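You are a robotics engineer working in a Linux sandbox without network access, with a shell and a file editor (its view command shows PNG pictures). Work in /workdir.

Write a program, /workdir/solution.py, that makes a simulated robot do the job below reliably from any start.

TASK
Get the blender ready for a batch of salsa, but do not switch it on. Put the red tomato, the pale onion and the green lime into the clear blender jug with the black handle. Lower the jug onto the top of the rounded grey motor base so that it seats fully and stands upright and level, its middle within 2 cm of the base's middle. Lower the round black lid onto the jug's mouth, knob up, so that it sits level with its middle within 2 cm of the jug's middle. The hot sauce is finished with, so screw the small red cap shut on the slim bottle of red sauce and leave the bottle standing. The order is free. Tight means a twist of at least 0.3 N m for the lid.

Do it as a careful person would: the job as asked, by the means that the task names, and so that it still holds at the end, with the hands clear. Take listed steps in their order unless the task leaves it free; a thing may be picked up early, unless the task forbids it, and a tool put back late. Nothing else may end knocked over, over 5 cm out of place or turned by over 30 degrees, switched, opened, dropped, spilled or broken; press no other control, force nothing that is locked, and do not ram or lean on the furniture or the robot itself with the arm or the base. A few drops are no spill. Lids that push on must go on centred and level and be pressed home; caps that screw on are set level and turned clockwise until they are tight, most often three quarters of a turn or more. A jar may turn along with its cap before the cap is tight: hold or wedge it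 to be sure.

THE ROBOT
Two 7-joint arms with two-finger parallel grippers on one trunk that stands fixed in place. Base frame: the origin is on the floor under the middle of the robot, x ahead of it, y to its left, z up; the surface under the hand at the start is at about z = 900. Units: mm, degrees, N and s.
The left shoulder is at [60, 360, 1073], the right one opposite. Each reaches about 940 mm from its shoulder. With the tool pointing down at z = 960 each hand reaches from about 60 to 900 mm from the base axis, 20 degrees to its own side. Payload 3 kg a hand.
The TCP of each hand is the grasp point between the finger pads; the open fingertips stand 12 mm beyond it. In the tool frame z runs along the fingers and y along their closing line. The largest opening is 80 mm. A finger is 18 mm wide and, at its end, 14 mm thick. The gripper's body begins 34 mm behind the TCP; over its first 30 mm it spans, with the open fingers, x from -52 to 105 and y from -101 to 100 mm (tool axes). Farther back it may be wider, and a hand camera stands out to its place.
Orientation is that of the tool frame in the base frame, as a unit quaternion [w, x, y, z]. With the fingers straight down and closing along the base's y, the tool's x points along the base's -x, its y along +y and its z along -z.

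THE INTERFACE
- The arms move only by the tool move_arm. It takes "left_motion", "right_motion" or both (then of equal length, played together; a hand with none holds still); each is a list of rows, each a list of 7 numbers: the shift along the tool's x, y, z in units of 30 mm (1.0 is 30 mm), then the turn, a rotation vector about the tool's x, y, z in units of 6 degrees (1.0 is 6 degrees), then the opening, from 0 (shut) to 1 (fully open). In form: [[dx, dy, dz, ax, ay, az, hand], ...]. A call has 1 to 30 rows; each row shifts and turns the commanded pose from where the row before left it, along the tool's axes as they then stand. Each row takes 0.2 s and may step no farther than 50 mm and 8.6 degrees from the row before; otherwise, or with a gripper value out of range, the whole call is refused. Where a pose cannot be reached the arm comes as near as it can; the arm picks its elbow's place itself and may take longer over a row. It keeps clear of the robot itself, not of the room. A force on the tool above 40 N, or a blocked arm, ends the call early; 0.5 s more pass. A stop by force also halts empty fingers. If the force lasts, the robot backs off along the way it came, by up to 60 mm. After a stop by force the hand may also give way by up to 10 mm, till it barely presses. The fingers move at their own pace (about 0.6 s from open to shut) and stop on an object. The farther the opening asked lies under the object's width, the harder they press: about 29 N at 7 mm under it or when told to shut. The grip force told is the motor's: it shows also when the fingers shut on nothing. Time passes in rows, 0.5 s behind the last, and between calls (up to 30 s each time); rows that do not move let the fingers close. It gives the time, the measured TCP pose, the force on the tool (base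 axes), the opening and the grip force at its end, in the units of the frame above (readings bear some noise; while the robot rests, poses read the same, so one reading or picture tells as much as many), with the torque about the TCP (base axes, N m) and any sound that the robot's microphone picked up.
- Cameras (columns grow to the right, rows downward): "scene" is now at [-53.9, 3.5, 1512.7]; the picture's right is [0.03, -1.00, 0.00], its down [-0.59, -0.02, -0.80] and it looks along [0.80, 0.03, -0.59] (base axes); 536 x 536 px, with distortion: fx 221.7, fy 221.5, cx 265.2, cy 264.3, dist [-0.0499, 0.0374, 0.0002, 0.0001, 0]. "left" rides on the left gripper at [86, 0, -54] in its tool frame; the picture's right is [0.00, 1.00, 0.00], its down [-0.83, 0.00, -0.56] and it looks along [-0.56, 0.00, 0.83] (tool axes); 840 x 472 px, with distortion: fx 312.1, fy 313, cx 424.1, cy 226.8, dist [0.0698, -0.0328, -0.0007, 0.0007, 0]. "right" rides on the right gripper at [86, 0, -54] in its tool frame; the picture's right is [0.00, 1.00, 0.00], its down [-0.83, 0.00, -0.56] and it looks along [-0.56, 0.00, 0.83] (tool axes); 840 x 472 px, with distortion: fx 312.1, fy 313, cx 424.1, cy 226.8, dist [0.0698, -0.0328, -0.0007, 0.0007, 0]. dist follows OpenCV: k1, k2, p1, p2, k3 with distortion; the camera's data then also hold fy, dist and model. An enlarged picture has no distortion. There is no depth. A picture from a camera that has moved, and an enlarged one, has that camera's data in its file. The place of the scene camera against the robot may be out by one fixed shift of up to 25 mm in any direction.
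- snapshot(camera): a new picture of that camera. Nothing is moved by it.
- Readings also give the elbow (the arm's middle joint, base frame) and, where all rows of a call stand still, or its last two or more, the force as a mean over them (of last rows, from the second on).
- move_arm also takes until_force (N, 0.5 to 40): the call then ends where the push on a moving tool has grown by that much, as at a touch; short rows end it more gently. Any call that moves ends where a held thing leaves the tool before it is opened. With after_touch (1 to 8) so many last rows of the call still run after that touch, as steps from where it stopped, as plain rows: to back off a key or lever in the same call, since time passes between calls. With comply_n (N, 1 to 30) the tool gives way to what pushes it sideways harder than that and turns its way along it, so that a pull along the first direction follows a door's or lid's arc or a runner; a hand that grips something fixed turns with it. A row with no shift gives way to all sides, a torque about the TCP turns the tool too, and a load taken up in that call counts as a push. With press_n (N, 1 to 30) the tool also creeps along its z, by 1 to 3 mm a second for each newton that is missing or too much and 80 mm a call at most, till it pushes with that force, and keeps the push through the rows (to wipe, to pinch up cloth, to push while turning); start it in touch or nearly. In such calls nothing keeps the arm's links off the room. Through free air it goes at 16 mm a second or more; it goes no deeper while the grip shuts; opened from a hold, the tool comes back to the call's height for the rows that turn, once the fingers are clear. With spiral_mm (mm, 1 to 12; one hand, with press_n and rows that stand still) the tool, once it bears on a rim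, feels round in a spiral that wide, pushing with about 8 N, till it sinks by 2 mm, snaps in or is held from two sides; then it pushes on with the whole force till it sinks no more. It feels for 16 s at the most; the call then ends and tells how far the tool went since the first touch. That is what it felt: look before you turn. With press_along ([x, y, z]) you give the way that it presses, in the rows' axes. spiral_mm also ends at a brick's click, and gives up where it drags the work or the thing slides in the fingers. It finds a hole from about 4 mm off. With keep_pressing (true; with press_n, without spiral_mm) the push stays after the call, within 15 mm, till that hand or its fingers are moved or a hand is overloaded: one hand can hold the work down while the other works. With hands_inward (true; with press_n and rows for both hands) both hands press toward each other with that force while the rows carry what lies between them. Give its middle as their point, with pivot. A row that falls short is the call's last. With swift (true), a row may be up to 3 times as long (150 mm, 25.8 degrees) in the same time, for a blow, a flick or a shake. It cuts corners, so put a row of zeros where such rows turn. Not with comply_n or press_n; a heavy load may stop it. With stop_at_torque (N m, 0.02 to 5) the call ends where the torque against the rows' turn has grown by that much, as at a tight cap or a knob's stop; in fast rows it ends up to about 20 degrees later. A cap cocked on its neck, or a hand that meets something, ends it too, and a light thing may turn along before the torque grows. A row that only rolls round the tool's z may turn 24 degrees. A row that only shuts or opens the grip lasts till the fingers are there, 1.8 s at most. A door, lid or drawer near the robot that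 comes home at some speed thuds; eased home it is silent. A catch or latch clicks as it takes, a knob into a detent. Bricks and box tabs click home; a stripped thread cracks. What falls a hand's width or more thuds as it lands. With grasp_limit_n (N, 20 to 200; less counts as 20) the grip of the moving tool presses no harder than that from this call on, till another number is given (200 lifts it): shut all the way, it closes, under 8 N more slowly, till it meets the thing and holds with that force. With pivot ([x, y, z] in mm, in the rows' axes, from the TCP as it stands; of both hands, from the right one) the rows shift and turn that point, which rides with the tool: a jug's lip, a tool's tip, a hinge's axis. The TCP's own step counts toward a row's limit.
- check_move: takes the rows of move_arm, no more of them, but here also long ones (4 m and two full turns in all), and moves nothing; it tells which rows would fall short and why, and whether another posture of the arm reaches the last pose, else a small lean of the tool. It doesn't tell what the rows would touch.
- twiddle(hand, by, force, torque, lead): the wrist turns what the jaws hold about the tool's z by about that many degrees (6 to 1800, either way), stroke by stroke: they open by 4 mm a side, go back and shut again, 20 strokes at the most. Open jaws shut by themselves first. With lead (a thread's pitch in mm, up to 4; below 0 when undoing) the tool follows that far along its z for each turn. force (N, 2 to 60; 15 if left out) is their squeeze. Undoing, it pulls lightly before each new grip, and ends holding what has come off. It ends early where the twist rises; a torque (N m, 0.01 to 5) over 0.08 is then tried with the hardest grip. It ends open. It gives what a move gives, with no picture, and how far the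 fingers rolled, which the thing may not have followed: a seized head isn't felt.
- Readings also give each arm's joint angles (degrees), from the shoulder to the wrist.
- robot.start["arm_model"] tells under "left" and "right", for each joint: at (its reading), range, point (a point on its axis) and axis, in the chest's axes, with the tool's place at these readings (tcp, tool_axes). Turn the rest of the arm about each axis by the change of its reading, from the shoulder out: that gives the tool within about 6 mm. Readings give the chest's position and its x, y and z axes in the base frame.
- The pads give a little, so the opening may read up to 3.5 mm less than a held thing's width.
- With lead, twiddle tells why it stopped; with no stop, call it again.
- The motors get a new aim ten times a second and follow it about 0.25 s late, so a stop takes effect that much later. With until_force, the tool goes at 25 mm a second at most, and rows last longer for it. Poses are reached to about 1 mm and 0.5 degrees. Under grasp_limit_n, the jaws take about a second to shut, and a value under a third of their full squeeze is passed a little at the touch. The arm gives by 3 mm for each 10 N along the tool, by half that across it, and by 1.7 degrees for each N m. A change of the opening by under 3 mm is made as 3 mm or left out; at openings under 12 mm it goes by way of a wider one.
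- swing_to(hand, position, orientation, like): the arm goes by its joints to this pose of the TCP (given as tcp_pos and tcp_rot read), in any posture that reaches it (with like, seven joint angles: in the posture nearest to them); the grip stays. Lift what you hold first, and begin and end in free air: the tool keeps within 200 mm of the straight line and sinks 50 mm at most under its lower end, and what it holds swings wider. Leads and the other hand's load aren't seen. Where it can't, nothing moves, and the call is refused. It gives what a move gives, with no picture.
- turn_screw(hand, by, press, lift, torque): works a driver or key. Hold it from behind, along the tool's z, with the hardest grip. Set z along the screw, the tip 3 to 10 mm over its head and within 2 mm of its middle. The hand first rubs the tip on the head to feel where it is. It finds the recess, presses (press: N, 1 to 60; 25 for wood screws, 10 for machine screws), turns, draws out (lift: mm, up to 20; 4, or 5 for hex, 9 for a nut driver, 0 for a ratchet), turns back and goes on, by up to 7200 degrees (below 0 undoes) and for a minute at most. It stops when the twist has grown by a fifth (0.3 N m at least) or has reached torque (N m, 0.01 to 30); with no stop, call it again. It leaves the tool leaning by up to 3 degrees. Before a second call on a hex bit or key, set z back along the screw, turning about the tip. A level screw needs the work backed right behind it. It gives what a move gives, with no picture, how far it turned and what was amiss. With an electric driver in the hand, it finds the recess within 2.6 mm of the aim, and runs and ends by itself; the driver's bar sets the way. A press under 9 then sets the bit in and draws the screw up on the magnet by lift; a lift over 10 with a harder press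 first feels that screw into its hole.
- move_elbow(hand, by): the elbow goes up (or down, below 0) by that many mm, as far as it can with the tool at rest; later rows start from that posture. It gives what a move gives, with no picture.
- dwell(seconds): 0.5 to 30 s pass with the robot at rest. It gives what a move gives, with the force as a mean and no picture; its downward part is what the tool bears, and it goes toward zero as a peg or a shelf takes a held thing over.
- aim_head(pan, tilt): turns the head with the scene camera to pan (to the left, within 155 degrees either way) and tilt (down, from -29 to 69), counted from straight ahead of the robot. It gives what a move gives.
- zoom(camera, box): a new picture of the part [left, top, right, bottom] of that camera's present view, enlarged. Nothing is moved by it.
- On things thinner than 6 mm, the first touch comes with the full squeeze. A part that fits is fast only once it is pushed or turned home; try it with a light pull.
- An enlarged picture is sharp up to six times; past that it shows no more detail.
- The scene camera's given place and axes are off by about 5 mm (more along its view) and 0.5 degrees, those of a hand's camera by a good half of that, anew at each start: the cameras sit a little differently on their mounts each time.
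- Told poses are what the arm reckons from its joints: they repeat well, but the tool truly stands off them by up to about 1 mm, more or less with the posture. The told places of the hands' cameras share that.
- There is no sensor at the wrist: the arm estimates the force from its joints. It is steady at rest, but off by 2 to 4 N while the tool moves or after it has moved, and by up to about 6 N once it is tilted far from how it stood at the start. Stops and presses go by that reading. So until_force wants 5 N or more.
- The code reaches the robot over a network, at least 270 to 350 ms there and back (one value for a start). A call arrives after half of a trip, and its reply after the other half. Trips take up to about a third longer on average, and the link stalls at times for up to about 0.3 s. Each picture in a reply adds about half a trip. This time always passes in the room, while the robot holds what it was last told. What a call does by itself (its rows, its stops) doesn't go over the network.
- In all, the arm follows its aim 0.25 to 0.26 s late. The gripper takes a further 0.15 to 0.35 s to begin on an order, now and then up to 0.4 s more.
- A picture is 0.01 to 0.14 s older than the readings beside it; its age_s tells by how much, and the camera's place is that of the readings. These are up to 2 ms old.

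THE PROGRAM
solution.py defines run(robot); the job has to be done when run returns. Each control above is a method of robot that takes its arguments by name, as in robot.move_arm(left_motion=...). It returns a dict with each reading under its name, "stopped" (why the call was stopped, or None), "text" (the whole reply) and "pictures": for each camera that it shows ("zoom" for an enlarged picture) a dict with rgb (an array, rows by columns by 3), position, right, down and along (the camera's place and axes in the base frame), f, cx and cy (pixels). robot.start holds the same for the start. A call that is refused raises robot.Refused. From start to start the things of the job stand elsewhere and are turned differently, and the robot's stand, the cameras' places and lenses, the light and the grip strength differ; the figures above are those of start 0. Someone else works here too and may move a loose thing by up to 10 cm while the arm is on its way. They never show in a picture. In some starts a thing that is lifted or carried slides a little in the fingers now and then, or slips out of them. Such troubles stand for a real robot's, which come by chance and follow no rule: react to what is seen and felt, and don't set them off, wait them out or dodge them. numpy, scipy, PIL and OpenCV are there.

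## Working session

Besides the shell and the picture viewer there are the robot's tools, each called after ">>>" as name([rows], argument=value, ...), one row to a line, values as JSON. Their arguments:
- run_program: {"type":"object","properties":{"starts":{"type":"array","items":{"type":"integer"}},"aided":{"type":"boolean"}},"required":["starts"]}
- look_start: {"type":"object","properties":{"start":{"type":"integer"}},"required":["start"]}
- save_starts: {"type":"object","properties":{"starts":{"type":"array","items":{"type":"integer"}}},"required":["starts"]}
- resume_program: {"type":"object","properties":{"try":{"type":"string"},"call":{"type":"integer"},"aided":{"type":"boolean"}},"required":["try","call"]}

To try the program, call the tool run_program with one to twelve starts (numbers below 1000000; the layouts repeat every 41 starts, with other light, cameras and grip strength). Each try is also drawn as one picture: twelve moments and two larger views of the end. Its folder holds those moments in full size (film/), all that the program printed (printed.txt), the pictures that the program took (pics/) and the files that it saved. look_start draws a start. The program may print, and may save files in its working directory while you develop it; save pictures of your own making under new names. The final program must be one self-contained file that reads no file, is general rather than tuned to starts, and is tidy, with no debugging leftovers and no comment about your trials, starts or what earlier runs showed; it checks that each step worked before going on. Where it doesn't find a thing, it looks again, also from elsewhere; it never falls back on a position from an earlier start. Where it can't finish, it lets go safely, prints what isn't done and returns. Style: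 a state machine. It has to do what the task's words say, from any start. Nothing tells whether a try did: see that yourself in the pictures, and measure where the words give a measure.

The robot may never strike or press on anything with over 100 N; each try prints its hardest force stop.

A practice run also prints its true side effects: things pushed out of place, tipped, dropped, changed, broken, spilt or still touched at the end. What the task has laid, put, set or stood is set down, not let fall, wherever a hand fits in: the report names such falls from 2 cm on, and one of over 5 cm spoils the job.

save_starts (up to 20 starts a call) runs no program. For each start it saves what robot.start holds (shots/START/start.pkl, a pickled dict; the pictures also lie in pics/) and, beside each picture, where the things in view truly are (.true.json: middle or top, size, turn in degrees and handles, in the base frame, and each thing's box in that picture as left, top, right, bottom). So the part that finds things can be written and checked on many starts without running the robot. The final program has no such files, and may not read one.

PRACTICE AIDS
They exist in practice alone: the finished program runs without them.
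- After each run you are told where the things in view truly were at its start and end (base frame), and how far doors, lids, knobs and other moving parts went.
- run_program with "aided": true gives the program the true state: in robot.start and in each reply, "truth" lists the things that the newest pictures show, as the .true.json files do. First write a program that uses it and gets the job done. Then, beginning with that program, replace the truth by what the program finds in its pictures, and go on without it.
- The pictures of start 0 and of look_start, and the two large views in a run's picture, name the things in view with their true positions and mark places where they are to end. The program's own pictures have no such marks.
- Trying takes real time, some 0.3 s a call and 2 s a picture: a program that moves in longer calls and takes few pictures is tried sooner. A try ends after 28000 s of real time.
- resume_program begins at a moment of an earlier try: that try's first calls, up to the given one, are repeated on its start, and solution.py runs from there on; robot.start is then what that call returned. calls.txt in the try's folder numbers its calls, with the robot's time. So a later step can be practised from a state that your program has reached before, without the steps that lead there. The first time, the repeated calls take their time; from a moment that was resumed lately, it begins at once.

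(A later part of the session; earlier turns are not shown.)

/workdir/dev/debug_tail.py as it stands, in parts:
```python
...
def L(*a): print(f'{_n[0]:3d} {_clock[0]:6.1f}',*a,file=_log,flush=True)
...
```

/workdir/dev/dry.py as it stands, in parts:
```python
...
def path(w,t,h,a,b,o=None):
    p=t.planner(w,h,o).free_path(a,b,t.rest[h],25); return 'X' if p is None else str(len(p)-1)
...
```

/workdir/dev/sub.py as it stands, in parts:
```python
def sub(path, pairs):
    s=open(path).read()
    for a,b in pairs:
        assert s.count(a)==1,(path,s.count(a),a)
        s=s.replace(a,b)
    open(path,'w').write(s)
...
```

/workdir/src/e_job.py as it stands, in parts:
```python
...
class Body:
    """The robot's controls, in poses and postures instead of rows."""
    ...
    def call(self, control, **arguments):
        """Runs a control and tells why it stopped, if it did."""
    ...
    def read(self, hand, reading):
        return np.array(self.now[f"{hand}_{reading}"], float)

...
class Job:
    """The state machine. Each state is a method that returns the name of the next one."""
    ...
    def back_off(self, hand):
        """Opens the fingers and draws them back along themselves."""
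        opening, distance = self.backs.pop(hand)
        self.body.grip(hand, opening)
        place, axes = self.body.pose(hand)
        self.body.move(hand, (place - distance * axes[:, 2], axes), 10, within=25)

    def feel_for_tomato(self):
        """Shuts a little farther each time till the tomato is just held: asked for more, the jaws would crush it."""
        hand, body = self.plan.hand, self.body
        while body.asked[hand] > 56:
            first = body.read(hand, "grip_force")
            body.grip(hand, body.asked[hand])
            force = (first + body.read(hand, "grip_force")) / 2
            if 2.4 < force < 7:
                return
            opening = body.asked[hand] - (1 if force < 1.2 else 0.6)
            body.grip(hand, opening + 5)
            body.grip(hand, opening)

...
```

```bash
cd /workdir && cat > dev/tomtest_tail.py <<'EOF'

# ======== tomato squeeze experiment
def _feel(self):
    hand, body = self.plan.hand, self.body
    res={}
    def rows(op,n=2,**o): return body.call("move_arm", **{hand + "_motion": [[0, 0, 0, 0, 0, 0, op / 80]] * n}, **o)
    ask=62.0; spike=False
    for k in range(42):
        m='ACEFGB'[(k+self.k0)%6]
        wide={'A':80,'B':ask+5,'C':ask+10,'E':80,'F':ask+3.2,'G':80}[m]
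        rows(wide)
        r=rows(ask,1) if m=='E' else rows(ask,2,swift=True) if m=='G' else rows(ask)
        op,f=body.read(hand,'opening'),body.read(hand,'grip_force')
        s=f"{op}/{f}{'!' if r else ''}"
        if r:
            if not self.said: self.said=1; L('STOP',r)
            rows(ask); s+=f">{body.read(hand,'opening')}/{body.read(hand,'grip_force')}"
            f=max(f,body.read(hand,'grip_force'))
        res.setdefault(m,[]).append(s)
        if f>11: spike=True; rows(70); break
    for m in sorted(res): print(m,' '.join(res[m]))
    print('spike' if spike else 'no spike',k)
    rows(80); self.back_off(hand)
    raise SystemError
Job.feel_for_tomato=_feel
def run(robot):
    j=Job(robot); j.steps=['tomato']; j.said=0
    c=[t for t in robot.start['truth'] if t['name']=='tomato'][0]['centre']; j.k0=int(c[0])%6
    try: j.run()
    except SystemError: pass
EOF
cat src/a_head.py src/b_vision.py src/c_model.py src/d_plan.py src/e_job.py dev/debug_tail.py dev/tomtest_tail.py > solution.py; python3 -c "import ast;ast.parse(open('solution.py').read())"; grep -h "left the" runs/061_start3025/log.txt | head -2 | cut -c1-330; grep -n "def call" -A22 dev/final_v2.py
```

```text
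 18   80.3     move_arm left [490.9 228.2 922.8] op 63.2 gf 3.4 F [ 2.4  0.6 -1.2] q [ 10  10  13 128 -21  69 -24]  stopped in row 2 (left hand): the held thing left the tool; the commanded pose is now the measured one  
 25   91.1     move_arm left [490.9 228.2 922.9] op 56.7 gf 17.7 F [ 2.3  0.6 -1. ] q [ 10  10  13 128 -21  69 -24]  stopped in row 2 (left hand): the held thing left the tool; the commanded pose is now the measured one  
1064:    def call(self, control, **arguments):
1065-        """Runs a control and tells why it stopped, if it did."""
1066-        try:
1067-            reply = getattr(self.robot, control)(**arguments)
1068-        except self.robot.Refused as refusal:
1069-            raise Refusal(f"{control} was refused: {refusal}") from None
1070-        self.now.update(reply)
1071-        return reply.get("stopped")
1072-
1073-    def read(self, hand, reading):
1074-        return np.array(self.now[f"{hand}_{reading}"], float)
1075-
1076-    def pose(self, hand):
1077-        return self.read(hand, "tcp_pos"), Rotation.from_quat(np.roll(self.read(hand, "tcp_rot"), -1)).as_matrix()
1078-
1079-    def posture(self, hand):
1080-        return self.read(hand, "joint angles")
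1081-
1082-    def calibrate(self, hand):
1083-        """Finds how the hand camera sits on its mount from the present picture, and gives that view."""
1084-        picture = self.now["pictures"][hand]
1085-        view = View(picture)
1086-        shift, score = camera_shift(view, *self.pose(hand), self.read(hand, "opening"))
```

>>> run_program(starts=[3017,3018,3019,3020,3022,3023,3025,3026], aided=true)

```text
start 3017: the program ran to its end; ended at 63 s after 24 calls; force stops 0; side effects: none; picture: runs/062_start3017/film.png
truly, at the start (base frame, mm): tomato middle [325.0, -25.0, 925.0], turned 106.0 degrees; blender jug middle [724.0, 269.0, 1003.0], turned -90.0 degrees; onion middle [340.0, 180.0, 939.0], turned -90.0 degrees; lime middle [309.0, -122.0, 923.0], turned -134.0 degrees; blender middle [540.0, 72.0, 975.0], turned -77.0 degrees; blender lid middle [505.0, 268.0, 919.0], turned -177.0 degrees; hot sauce bottle middle [402.0, -126.0, 991.0], turned 53.0 degrees; microwave time dial middle [333.0, 511.0, 1057.0], turned to 0.0 degrees (shut 0.0, open 330.0); blender drive middle [540.0, 72.0, 1046.0], turned to -0.0 degrees (shut 0.0, open 180.0); blender speed dial middle [450.0, 51.0, 985.0], turned to 0.0 degrees (shut 0.0, open 120.0); microwave start button middle [342.0, 489.0, 949.0], slid to -0.0 (shut 0.0, open 2.0)
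truly, at the end (base frame, mm): tomato middle [324.0, -25.0, 925.0], turned 106.0 degrees; blender jug middle [724.0, 269.0, 1003.0], turned -90.0 degrees; onion middle [340.0, 180.0, 939.0], turned -90.0 degrees; lime middle [309.0, -122.0, 923.0], turned -134.0 degrees; blender middle [540.0, 72.0, 975.0], turned -77.0 degrees; blender lid middle [505.0, 268.0, 919.0], turned -177.0 degrees; hot sauce bottle middle [402.0, -126.0, 991.0], turned 53.0 degrees; blender drive middle [540.0, 72.0, 1046.0], turned to -0.0 degrees (shut 0.0, open 180.0); lid middle [600.0, -100.0, 909.0], turned -90.0 degrees
truly, parts that move: microwave time dial turns from 0 (shut) to 330 (open) degrees: 0 at the start, 0 to 0 on the way, 0 at the end; blender drive turns from 0 (shut) to 180 (open) degrees: -0 at the start, -0 to -0 on the way, -0 at the end; blender speed dial turns from 0 (shut) to 120 (open) degrees: 0 at the start, 0 to 0 on the way, 0 at the end; microwave start button slides from 0 (shut) to 2 (open) mm: -0 at the start, -0 to -0 on the way, -0 at the end; right steel cupboard sliding door slides from 0 (shut) to 440 (open) mm: 0 at the start, 0 to 0 on the way, 0 at the end
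C 57.1/19.2!>62.5/1.2
spike 0

start 3018: the program ran to its end; ended at 186 s after 105 calls; force stops 0; side effects: none; picture: runs/062_start3018/film.png
truly, at the start (base frame, mm): tomato middle [447.0, -269.0, 925.0], turned 110.0 degrees; blender jug middle [841.0, 83.0, 1003.0], turned -90.0 degrees; onion middle [414.0, 88.0, 939.0], turned -147.0 degrees; lime middle [475.0, -134.0, 923.0], turned 85.0 degrees; blender middle [620.0, -90.0, 975.0], turned -90.0 degrees; blender lid middle [604.0, 146.0, 919.0], turned 130.0 degrees; hot sauce bottle middle [597.0, -231.0, 991.0], turned 134.0 degrees; blender drive middle [620.0, -90.0, 1046.0], turned to -0.0 degrees (shut 0.0, open 180.0); blender speed dial middle [527.0, -90.0, 985.0], turned to 0.0 degrees (shut 0.0, open 120.0); microwave time dial middle [433.0, 361.0, 1057.0], turned to 0.0 degrees (shut 0.0, open 330.0)
truly, at the end (base frame, mm): tomato middle [448.0, -269.0, 925.0], turned 111.0 degrees; blender jug middle [841.0, 83.0, 1003.0], turned -90.0 degrees; onion middle [414.0, 88.0, 939.0], turned -147.0 degrees; lime middle [475.0, -134.0, 923.0], turned 85.0 degrees; blender middle [620.0, -90.0, 975.0], turned -90.0 degrees; blender lid middle [604.0, 146.0, 919.0], turned 130.0 degrees; hot sauce bottle middle [597.0, -231.0, 991.0], turned 134.0 degrees; blender drive middle [620.0, -90.0, 1046.0], turned to -0.0 degrees (shut 0.0, open 180.0); lid middle [700.0, -250.0, 909.0], turned -90.0 degrees; tea towel middle [600.0, -628.0, 903.0], its own corners [[422.0, -532.0, 901.0], [424.0, -537.0, 903.0], [431.0, -535.0, 904.0], [435.0, -535.0, 906.0]], 27% lying open
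truly, parts that move: blender drive turns from 0 (shut) to 180 (open) degrees: -0 at the start, -0 to -0 on the way, -0 at the end; blender speed dial turns from 0 (shut) to 120 (open) degrees: 0 at the start, 0 to 0 on the way, 0 at the end; microwave time dial turns from 0 (shut) to 330 (open) degrees: 0 at the start, 0 to 0 on the way, 0 at the end; microwave start button slides from 0 (shut) to 2 (open) mm: -0 at the start, -0 to -0 on the way, -0 at the end; microwave stop button slides from 0 (shut) to 2 (open) mm: -0 at the start, -0 to -0 on the way, -0 at the end
A 62.4/2.4 62.4/2.3 62.7/2.2 62.7/2.3 62.4/3.2 62.4/2.5 62.7/2.1
B 62.7/2.2 62.7/2.2 62.4/2.8 62.7/2.5 62.4/2.8 62.4/2.5 62.4/3.0
C 61.6/0.4!>62.4/2.9 62.4/2.4 62.7/1.9 62.4/3.1 62.2/2.9 62.2/3.6 62.7/2.1
E 62.4/2.3 62.7/2.5 62.7/2.9 63.0/2.5 63.0/2.3 62.7/2.7 62.7/2.3
F 61.9/0.9!>62.4/2.5 62.2/3.3 62.7/2.5 62.4/2.3 62.7/2.2 62.7/2.7 62.7/2.3
G 62.7/2.0 62.7/2.2 62.7/2.2 62.7/2.1 62.7/2.4 62.7/2.5 62.7/2.8
no spike 41

start 3019: the program ran to its end; ended at 57 s after 20 calls; force stops 0; side effects: none; picture: runs/062_start3019/film.png
truly, at the start (base frame, mm): tomato middle [478.0, -226.0, 925.0], turned 6.0 degrees; blender jug middle [753.0, 193.0, 1003.0], turned -90.0 degrees; onion middle [605.0, 28.0, 939.0], turned 170.0 degrees; lime middle [505.0, -66.0, 923.0], turned -64.0 degrees; blender middle [779.0, -40.0, 975.0], turned 23.0 degrees; blender lid middle [516.0, 216.0, 919.0], turned 102.0 degrees; hot sauce bottle middle [623.0, -214.0, 991.0], turned -180.0 degrees; microwave time dial middle [483.0, 362.0, 1057.0], turned to 0.0 degrees (shut 0.0, open 330.0)
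truly, at the end (base frame, mm): tomato middle [478.0, -227.0, 925.0], turned 5.0 degrees; blender jug middle [753.0, 193.0, 1003.0], turned -90.0 degrees; onion middle [605.0, 28.0, 939.0], turned 170.0 degrees; lime middle [505.0, -66.0, 923.0], turned -64.0 degrees; blender middle [779.0, -40.0, 975.0], turned 23.0 degrees; blender lid middle [516.0, 216.0, 919.0], turned 102.0 degrees; hot sauce bottle middle [623.0, -214.0, 991.0], turned -180.0 degrees; lid middle [750.0, -250.0, 909.0], turned -90.0 degrees; blender speed dial middle [815.0, -126.0, 985.0], turned to 0.0 degrees (shut 0.0, open 120.0); tea towel middle [650.0, -628.0, 903.0], its own corners [[472.0, -532.0, 901.0], [474.0, -537.0, 903.0], [481.0, -535.0, 904.0], [486.0, -535.0, 906.0]], 27% lying open
truly, parts that move: microwave time dial turns from 0 (shut) to 330 (open) degrees: 0 at the start, 0 to 0 on the way, 0 at the end; blender drive turns from 0 (shut) to 180 (open) degrees: -0 at the start, -0 to -0 on the way, -0 at the end; microwave start button slides from 0 (shut) to 2 (open) mm: -0 at the start, -0 to -0 on the way, -0 at the end; microwave stop button slides from 0 (shut) to 2 (open) mm: -0 at the start, -0 to -0 on the way, -0 at the end; blender speed dial turns from 0 (shut) to 120 (open) degrees: 0 at the start, 0 to 0 on the way, 0 at the end
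G 58.9/16.6!>62.1/23.4
spike 0

start 3020: the program ran to its end; ended at 196 s after 106 calls; force stops 0; side effects: none; picture: runs/062_start3020/film.png
truly, at the start (base frame, mm): tomato middle [508.0, -248.0, 925.0], turned 3.0 degrees; blender jug middle [727.0, 131.0, 1003.0], turned -90.0 degrees; onion middle [513.0, 38.0, 939.0], turned -137.0 degrees; lime middle [507.0, -127.0, 923.0], turned -178.0 degrees; blender middle [690.0, -114.0, 975.0], turned -83.0 degrees; blender lid middle [514.0, 223.0, 919.0], turned -25.0 degrees; hot sauce bottle middle [653.0, -264.0, 991.0], turned -75.0 degrees; microwave time dial middle [483.0, 362.0, 1057.0], turned to 0.0 degrees (shut 0.0, open 330.0); blender drive middle [690.0, -114.0, 1046.0], turned to -0.0 degrees (shut 0.0, open 180.0); microwave start button middle [492.0, 340.0, 949.0], slid to -0.0 (shut 0.0, open 2.0); blender speed dial middle [598.0, -126.0, 985.0], turned to 0.0 degrees (shut 0.0, open 120.0); microwave stop button middle [492.0, 384.0, 949.0], slid to -0.0 (shut 0.0, open 2.0)
truly, at the end (base frame, mm): tomato middle [508.0, -248.0, 925.0], turned 3.0 degrees; blender jug middle [727.0, 131.0, 1003.0], turned -90.0 degrees; onion middle [513.0, 38.0, 939.0], turned -137.0 degrees; lime middle [507.0, -127.0, 923.0], turned -178.0 degrees; blender middle [690.0, -114.0, 975.0], turned -83.0 degrees; blender lid middle [514.0, 223.0, 919.0], turned -25.0 degrees; hot sauce bottle middle [653.0, -264.0, 991.0], turned -75.0 degrees; blender speed dial middle [598.0, -126.0, 985.0], turned to 0.0 degrees (shut 0.0, open 120.0); tea towel middle [650.0, -628.0, 903.0], its own corners [[472.0, -532.0, 901.0], [474.0, -537.0, 903.0], [481.0, -535.0, 904.0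], [486.0, -535.0, 906.0]], 27% lying open
truly, parts that move: microwave time dial turns from 0 (shut) to 330 (open) degrees: 0 at the start, 0 to 0 on the way, 0 at the end; blender drive turns from 0 (shut) to 180 (open) degrees: -0 at the start, -0 to -0 on the way, -0 at the end; microwave start button slides from 0 (shut) to 2 (open) mm: -0 at the start, -0 to -0 on the way, -0 at the end; blender speed dial turns from 0 (shut) to 120 (open) degrees: 0 at the start, 0 to 0 on the way, 0 at the end; microwave stop button slides from 0 (shut) to 2 (open) mm: -0 at the start, -0 to -0 on the way, -0 at the end
A 61.9/0.1 61.9/0.0 61.9/0.0 61.9/0.1 61.9/0.1 61.9/0.0 61.9/0.0
B 62.3/0.2 61.9/0.1 61.9/0.1 61.9/0.0 61.9/0.2 61.9/0.1 61.9/0.1
C 61.9/0.0 61.9/0.0 61.9/0.1 61.9/0.0 61.9/0.0 61.9/0.1 61.9/0.0
E 61.9/0.1 61.9/0.1 61.9/0.0 61.9/0.1 61.9/0.1 61.9/0.0 61.9/0.0
F 61.9/0.0 61.9/0.1 61.9/0.0 61.9/0.1 61.9/0.0 61.9/0.0 61.9/0.0
G 62.3/1.8 61.9/0.1 61.9/0.0 61.9/0.1 61.9/0.2 61.9/0.0 61.9/0.1
no spike 41

start 3022: the program ran to its end; ended at 160 s after 82 calls; force stops 0; side effects: none; picture: runs/062_start3022/film.png
truly, at the start (base frame, mm): tomato middle [476.0, -223.0, 925.0], turned -8.0 degrees; blender jug middle [694.0, 176.0, 1003.0], turned -90.0 degrees; onion middle [416.0, 32.0, 939.0], turned 112.0 degrees; lime middle [448.0, -111.0, 923.0], turned -27.0 degrees; blender middle [620.0, -90.0, 975.0], turned -90.0 degrees; blender lid middle [434.0, 218.0, 919.0], turned -74.0 degrees; hot sauce bottle middle [617.0, -275.0, 991.0], turned 12.0 degrees; blender drive middle [620.0, -90.0, 1046.0], turned to -0.0 degrees (shut 0.0, open 180.0); blender speed dial middle [527.0, -90.0, 985.0], turned to 0.0 degrees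 (shut 0.0, open 120.0); microwave time dial middle [433.0, 361.0, 1057.0], turned to 0.0 degrees (shut 0.0, open 330.0)
truly, at the end (base frame, mm): tomato middle [473.0, -224.0, 925.0], turned -5.0 degrees; blender jug middle [694.0, 176.0, 1003.0], turned -90.0 degrees; onion middle [416.0, 32.0, 939.0], turned 112.0 degrees; lime middle [448.0, -111.0, 923.0], turned -27.0 degrees; blender middle [620.0, -90.0, 975.0], turned -90.0 degrees; blender lid middle [434.0, 218.0, 919.0], turned -74.0 degrees; hot sauce bottle middle [617.0, -275.0, 991.0], turned 12.0 degrees; blender speed dial middle [527.0, -90.0, 985.0], turned to 0.0 degrees (shut 0.0, open 120.0); tea towel middle [600.0, -628.0, 903.0], its own corners [[422.0, -532.0, 901.0], [424.0, -537.0, 903.0], [431.0, -535.0, 904.0], [435.0, -535.0, 906.0]], 27% lying open
truly, parts that move: blender drive turns from 0 (shut) to 180 (open) degrees: -0 at the start, -0 to -0 on the way, -0 at the end; blender speed dial turns from 0 (shut) to 120 (open) degrees: 0 at the start, 0 to 0 on the way, 0 at the end; microwave time dial turns from 0 (shut) to 330 (open) degrees: 0 at the start, 0 to 0 on the way, 0 at the end; microwave start button slides from 0 (shut) to 2 (open) mm: -0 at the start, -0 to -0 on the way, -0 at the end; microwave stop button slides from 0 (shut) to 2 (open) mm: -0 at the start, -0 to -0 on the way, -0 at the end
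A 62.6/2.0 62.6/2.9 62.6/2.5 62.6/2.7 62.4/3.0
B 62.5/2.5 62.5/2.8 62.5/3.0 62.4/3.2 62.6/3.0
C 62.5/2.7 62.5/2.9 62.4/2.6 62.6/2.6 56.8/17.4!>62.2/0.6
E 62.6/2.9 62.6/1.8 62.6/2.9 62.8/2.9 62.5/2.9
F 62.5/3.1 62.5/3.7 62.5/3.0 62.6/3.5 62.2/3.7!>62.2/4.0
G 62.6/2.5 62.6/3.3 62.6/2.9 62.5/3.1 62.6/2.8
spike 29

start 3023: the program ran to its end; ended at 184 s after 101 calls; force stops 0; side effects: none; picture: runs/062_start3023/film.png
truly, at the start (base frame, mm): tomato middle [495.0, -180.0, 925.0], turned 76.0 degrees; blender jug middle [655.0, 200.0, 1003.0], turned -90.0 degrees; onion middle [459.0, 81.0, 939.0], turned -174.0 degrees; lime middle [402.0, -113.0, 923.0], turned -94.0 degrees; blender middle [704.0, -27.0, 975.0], turned -138.0 degrees; blender lid middle [460.0, 230.0, 919.0], turned -90.0 degrees; hot sauce bottle middle [772.0, -219.0, 991.0], turned 8.0 degrees; microwave time dial middle [433.0, 411.0, 1057.0], turned to 0.0 degrees (shut 0.0, open 330.0); blender drive middle [704.0, -27.0, 1046.0], turned to -0.0 degrees (shut 0.0, open 180.0)
truly, at the end (base frame, mm): tomato middle [495.0, -180.0, 925.0], turned 73.0 degrees; blender jug middle [655.0, 200.0, 1003.0], turned -90.0 degrees; onion middle [459.0, 81.0, 939.0], turned -174.0 degrees; lime middle [402.0, -113.0, 923.0], turned -94.0 degrees; blender middle [704.0, -27.0, 975.0], turned -138.0 degrees; blender lid middle [460.0, 230.0, 919.0], turned -90.0 degrees; hot sauce bottle middle [772.0, -219.0, 991.0], turned 8.0 degrees; lid middle [700.0, -200.0, 909.0], turned -90.0 degrees; blender speed dial middle [642.0, 42.0, 985.0], turned to 0.0 degrees (shut 0.0, open 120.0); tea towel middle [600.0, -578.0, 903.0], its own corners [[422.0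, -482.0, 901.0], [424.0, -487.0, 903.0], [431.0, -485.0, 904.0], [435.0, -485.0, 906.0]], 27% lying open
truly, parts that move: microwave time dial turns from 0 (shut) to 330 (open) degrees: 0 at the start, 0 to 0 on the way, 0 at the end; blender drive turns from 0 (shut) to 180 (open) degrees: -0 at the start, -0 to -0 on the way, -0 at the end; blender speed dial turns from 0 (shut) to 120 (open) degrees: 0 at the start, 0 to 0 on the way, 0 at the end; microwave start button slides from 0 (shut) to 2 (open) mm: -0 at the start, -0 to -0 on the way, -0 at the end
A 63.0/3.5 63.0/3.9 63.0/3.4 63.0/2.9 63.0/3.7 63.0/2.9 62.3/1.2
B 63.0/3.3 63.0/3.0 63.0/3.7 63.0/3.4 63.0/3.4 63.0/3.0 61.9/0.8
C 63.0/3.9 63.0/3.5 63.0/3.3 63.0/3.1 63.0/3.1 63.0/3.1 60.8/3.1
E 63.0/3.4 63.0/3.4 63.0/3.5 63.0/3.3 63.0/2.9 63.0/3.1 62.3/1.1
F 63.4/3.2 63.0/3.4 63.0/3.4 63.0/2.9 63.0/2.9 63.0/3.6 61.6/0.2!>62.3/2.3
G 63.0/3.0 63.0/3.2 63.0/3.4 63.0/2.6 63.0/2.6 63.0/3.2 62.6/2.0
no spike 41

start 3025: the program ran to its end; ended at 198 s after 108 calls; force stops 0; side effects: none; picture: runs/062_start3025/film.png
truly, at the start (base frame, mm): tomato middle [490.0, 231.0, 925.0], turned 158.0 degrees; blender jug middle [550.0, 638.0, 1003.0], turned -45.0 degrees; onion middle [360.0, 373.0, 939.0], turned -85.0 degrees; lime middle [506.0, 424.0, 923.0], turned -32.0 degrees; blender middle [767.0, 503.0, 975.0], turned 125.0 degrees; blender lid middle [363.0, 581.0, 919.0], turned -141.0 degrees; hot sauce bottle middle [403.0, 267.0, 991.0], turned 77.0 degrees; right wall cupboard door middle [510.0, 617.0, 1799.0], turned to 0.0 degrees (shut 0.0, open 108.0)
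truly, at the end (base frame, mm): tomato middle [488.0, 231.0, 925.0], turned 156.0 degrees; blender jug middle [550.0, 638.0, 1003.0], turned -45.0 degrees; onion middle [360.0, 373.0, 939.0], turned -85.0 degrees; lime middle [506.0, 424.0, 923.0], turned -32.0 degrees; blender middle [767.0, 503.0, 975.0], turned 125.0 degrees; blender lid middle [363.0, 581.0, 919.0], turned -141.0 degrees; hot sauce bottle middle [403.0, 267.0, 991.0], turned 77.0 degrees; lid middle [707.0, 354.0, 909.0], turned -45.0 degrees; blender drive middle [767.0, 503.0, 1046.0], turned to -0.0 degrees (shut 0.0, open 180.0); blender cord middle [761.0, 584.0, 934.0]
truly, parts that move: right wall cupboard door turns from 0 (shut) to 108 (open) degrees: 0 at the start, 0 to 0 on the way, 0 at the end; blender drive turns from 0 (shut) to 180 (open) degrees: -0 at the start, -0 to -0 on the way, -0 at the end
A 62.6/3.0 62.6/2.3 62.6/2.2 62.6/1.8 62.6/1.6 62.6/1.7 62.6/2.0
B 62.3/2.6 62.3/2.5 62.3/2.5 62.3/2.4 62.3/2.6 62.3/3.1 62.0/2.3
C 62.3/2.8 62.3/2.1 62.3/3.0 62.3/2.2 62.3/2.8 62.0/2.2 62.3/3.0!>62.3/2.4
E 62.6/1.5 62.6/2.4 62.6/2.2 62.6/1.5 62.6/2.3 62.6/1.9 62.6/1.9
F 62.3/2.9 62.3/2.5 62.3/2.6 62.3/2.3 62.3/2.2!>62.3/2.5 62.3/2.3 61.4/3.3!>61.4/4.2
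G 62.6/2.0 62.6/1.9 62.6/2.0 62.6/2.1 62.6/2.0 62.6/2.0 62.6/2.1
no spike 41

start 3026: the program ran to its end; ended at 70 s after 30 calls; force stops 0; side effects: none; picture: runs/062_start3026/film.png
truly, at the start (base frame, mm): tomato middle [417.0, -304.0, 925.0], turned -89.0 degrees; blender jug middle [747.0, 144.0, 1003.0], turned -90.0 degrees; onion middle [467.0, -8.0, 939.0], turned -8.0 degrees; lime middle [653.0, -163.0, 923.0], turned -8.0 degrees; blender middle [794.0, -139.0, 975.0], turned 95.0 degrees; blender lid middle [455.0, 147.0, 919.0], turned -12.0 degrees; hot sauce bottle middle [566.0, -272.0, 991.0], turned 147.0 degrees; microwave time dial middle [433.0, 312.0, 1057.0], turned to 0.0 degrees (shut 0.0, open 330.0)
truly, at the end (base frame, mm): tomato middle [416.0, -306.0, 925.0], turned -90.0 degrees; blender jug middle [747.0, 144.0, 1003.0], turned -90.0 degrees; onion middle [467.0, -8.0, 939.0], turned -8.0 degrees; blender middle [794.0, -139.0, 975.0], turned 95.0 degrees; blender lid middle [455.0, 147.0, 919.0], turned -12.0 degrees; hot sauce bottle middle [566.0, -272.0, 991.0], turned 147.0 degrees; blender drive middle [794.0, -139.0, 1046.0], turned to -0.0 degrees (shut 0.0, open 180.0); tea towel middle [600.0, -678.0, 903.0], its own corners [[422.0, -582.0, 901.0], [424.0, -587.0, 903.0], [431.0, -585.0, 904.0], [436.0, -585.0, 906.0]], 27% lying open
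truly, parts that move: microwave time dial turns from 0 (shut) to 330 (open) degrees: 0 at the start, 0 to 0 on the way, 0 at the end; microwave door turns from 0 (shut) to 100 (open) degrees: 0 at the start, 0 to 0 on the way, 0 at the end; blender drive turns from 0 (shut) to 180 (open) degrees: -0 at the start, -0 to -0 on the way, -0 at the end
A 57.1/15.2!>62.4/0.1
B 61.8/3.5!>61.8/3.3
F 61.9/2.7!>61.9/2.9
G 61.8/2.7!>61.8/3.2
spike 3
```

```bash
cd /workdir && cat dev/sub.py && python3 - <<'EOF'
import sys; sys.path.insert(0,'dev')
from sub import sub
sub('src/e_job.py',[("""            if 2.4 < force < 7:
                return
            opening = body.asked[hand] - (1 if force < 1.2 else 0.6)
""","""            if 2.9 < force < 7:
                return
            reached = np.clip(body.read(hand, "opening") - 0.5, body.asked[hand] - 1, body.asked[hand])
            opening = reached - (1 if force < 1.2 else 0.6)
""")])
EOF
cat > dev/tomtest_tail.py <<'EOF'

_c2=Body.call
def _c3(self,control,**a):
    r=_c2(self,control,**a)
    if control=='move_arm':
        h='left' if 'left_motion' in a else 'right'
        if self.asked[h]<63.7: print(f"{self.asked[h]:.1f}:{self.read(h,'opening')}/{self.read(h,'grip_force')}{'!' if r else ''}",end=' ')
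    return r
Body.call=_c3
def run(robot):
    j=Job(robot); j.steps=['tomato']
    j.report=lambda:'end'
    j.run()
EOF
cat src/a_head.py src/b_vision.py src/c_model.py src/d_plan.py src/e_job.py dev/debug_tail.py dev/tomtest_tail.py > solution.py; python3 -c "import ast;ast.parse(open('solution.py').read())"; grep -n "def feel_for_tomato" -A16 src/e_job.py
```

```text
def sub(path, pairs):
    s=open(path).read()
    for a,b in pairs:
        assert s.count(a)==1,(path,s.count(a),a)
        s=s.replace(a,b)
    open(path,'w').write(s)
def cut(path, start, end, new):
    s=open(path).read(); assert s.count(start)==1,(path,start,s.count(start)); i=s.index(start); j=s.index(end,i+1) if end else len(s)
    open(path,'w').write(s[:i]+new+s[j:])
520:    def feel_for_tomato(self):
521-        """Shuts a little farther each time till the tomato is just held: asked for more, the jaws would crush it."""
522-        hand, body = self.plan.hand, self.body
523-        while body.asked[hand] > 56:
524-            first = body.read(hand, "grip_force")
525-            body.grip(hand, body.asked[hand])
526-            force = (first + body.read(hand, "grip_force")) / 2
527-            if 2.9 < force < 7:
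528-                return
529-            reached = np.clip(body.read(hand, "opening") - 0.5, body.asked[hand] - 1, body.asked[hand])
530-            opening = reached - (1 if force < 1.2 else 0.6)
531-            body.grip(hand, opening + 5)
532-            body.grip(hand, opening)
533-
534-    def let_go(self):
535-        """Opens the hand and draws it clear. The thing is taken to be where it was left, till it has been seen."""
536-        plan, world = self.plan, self.world
```

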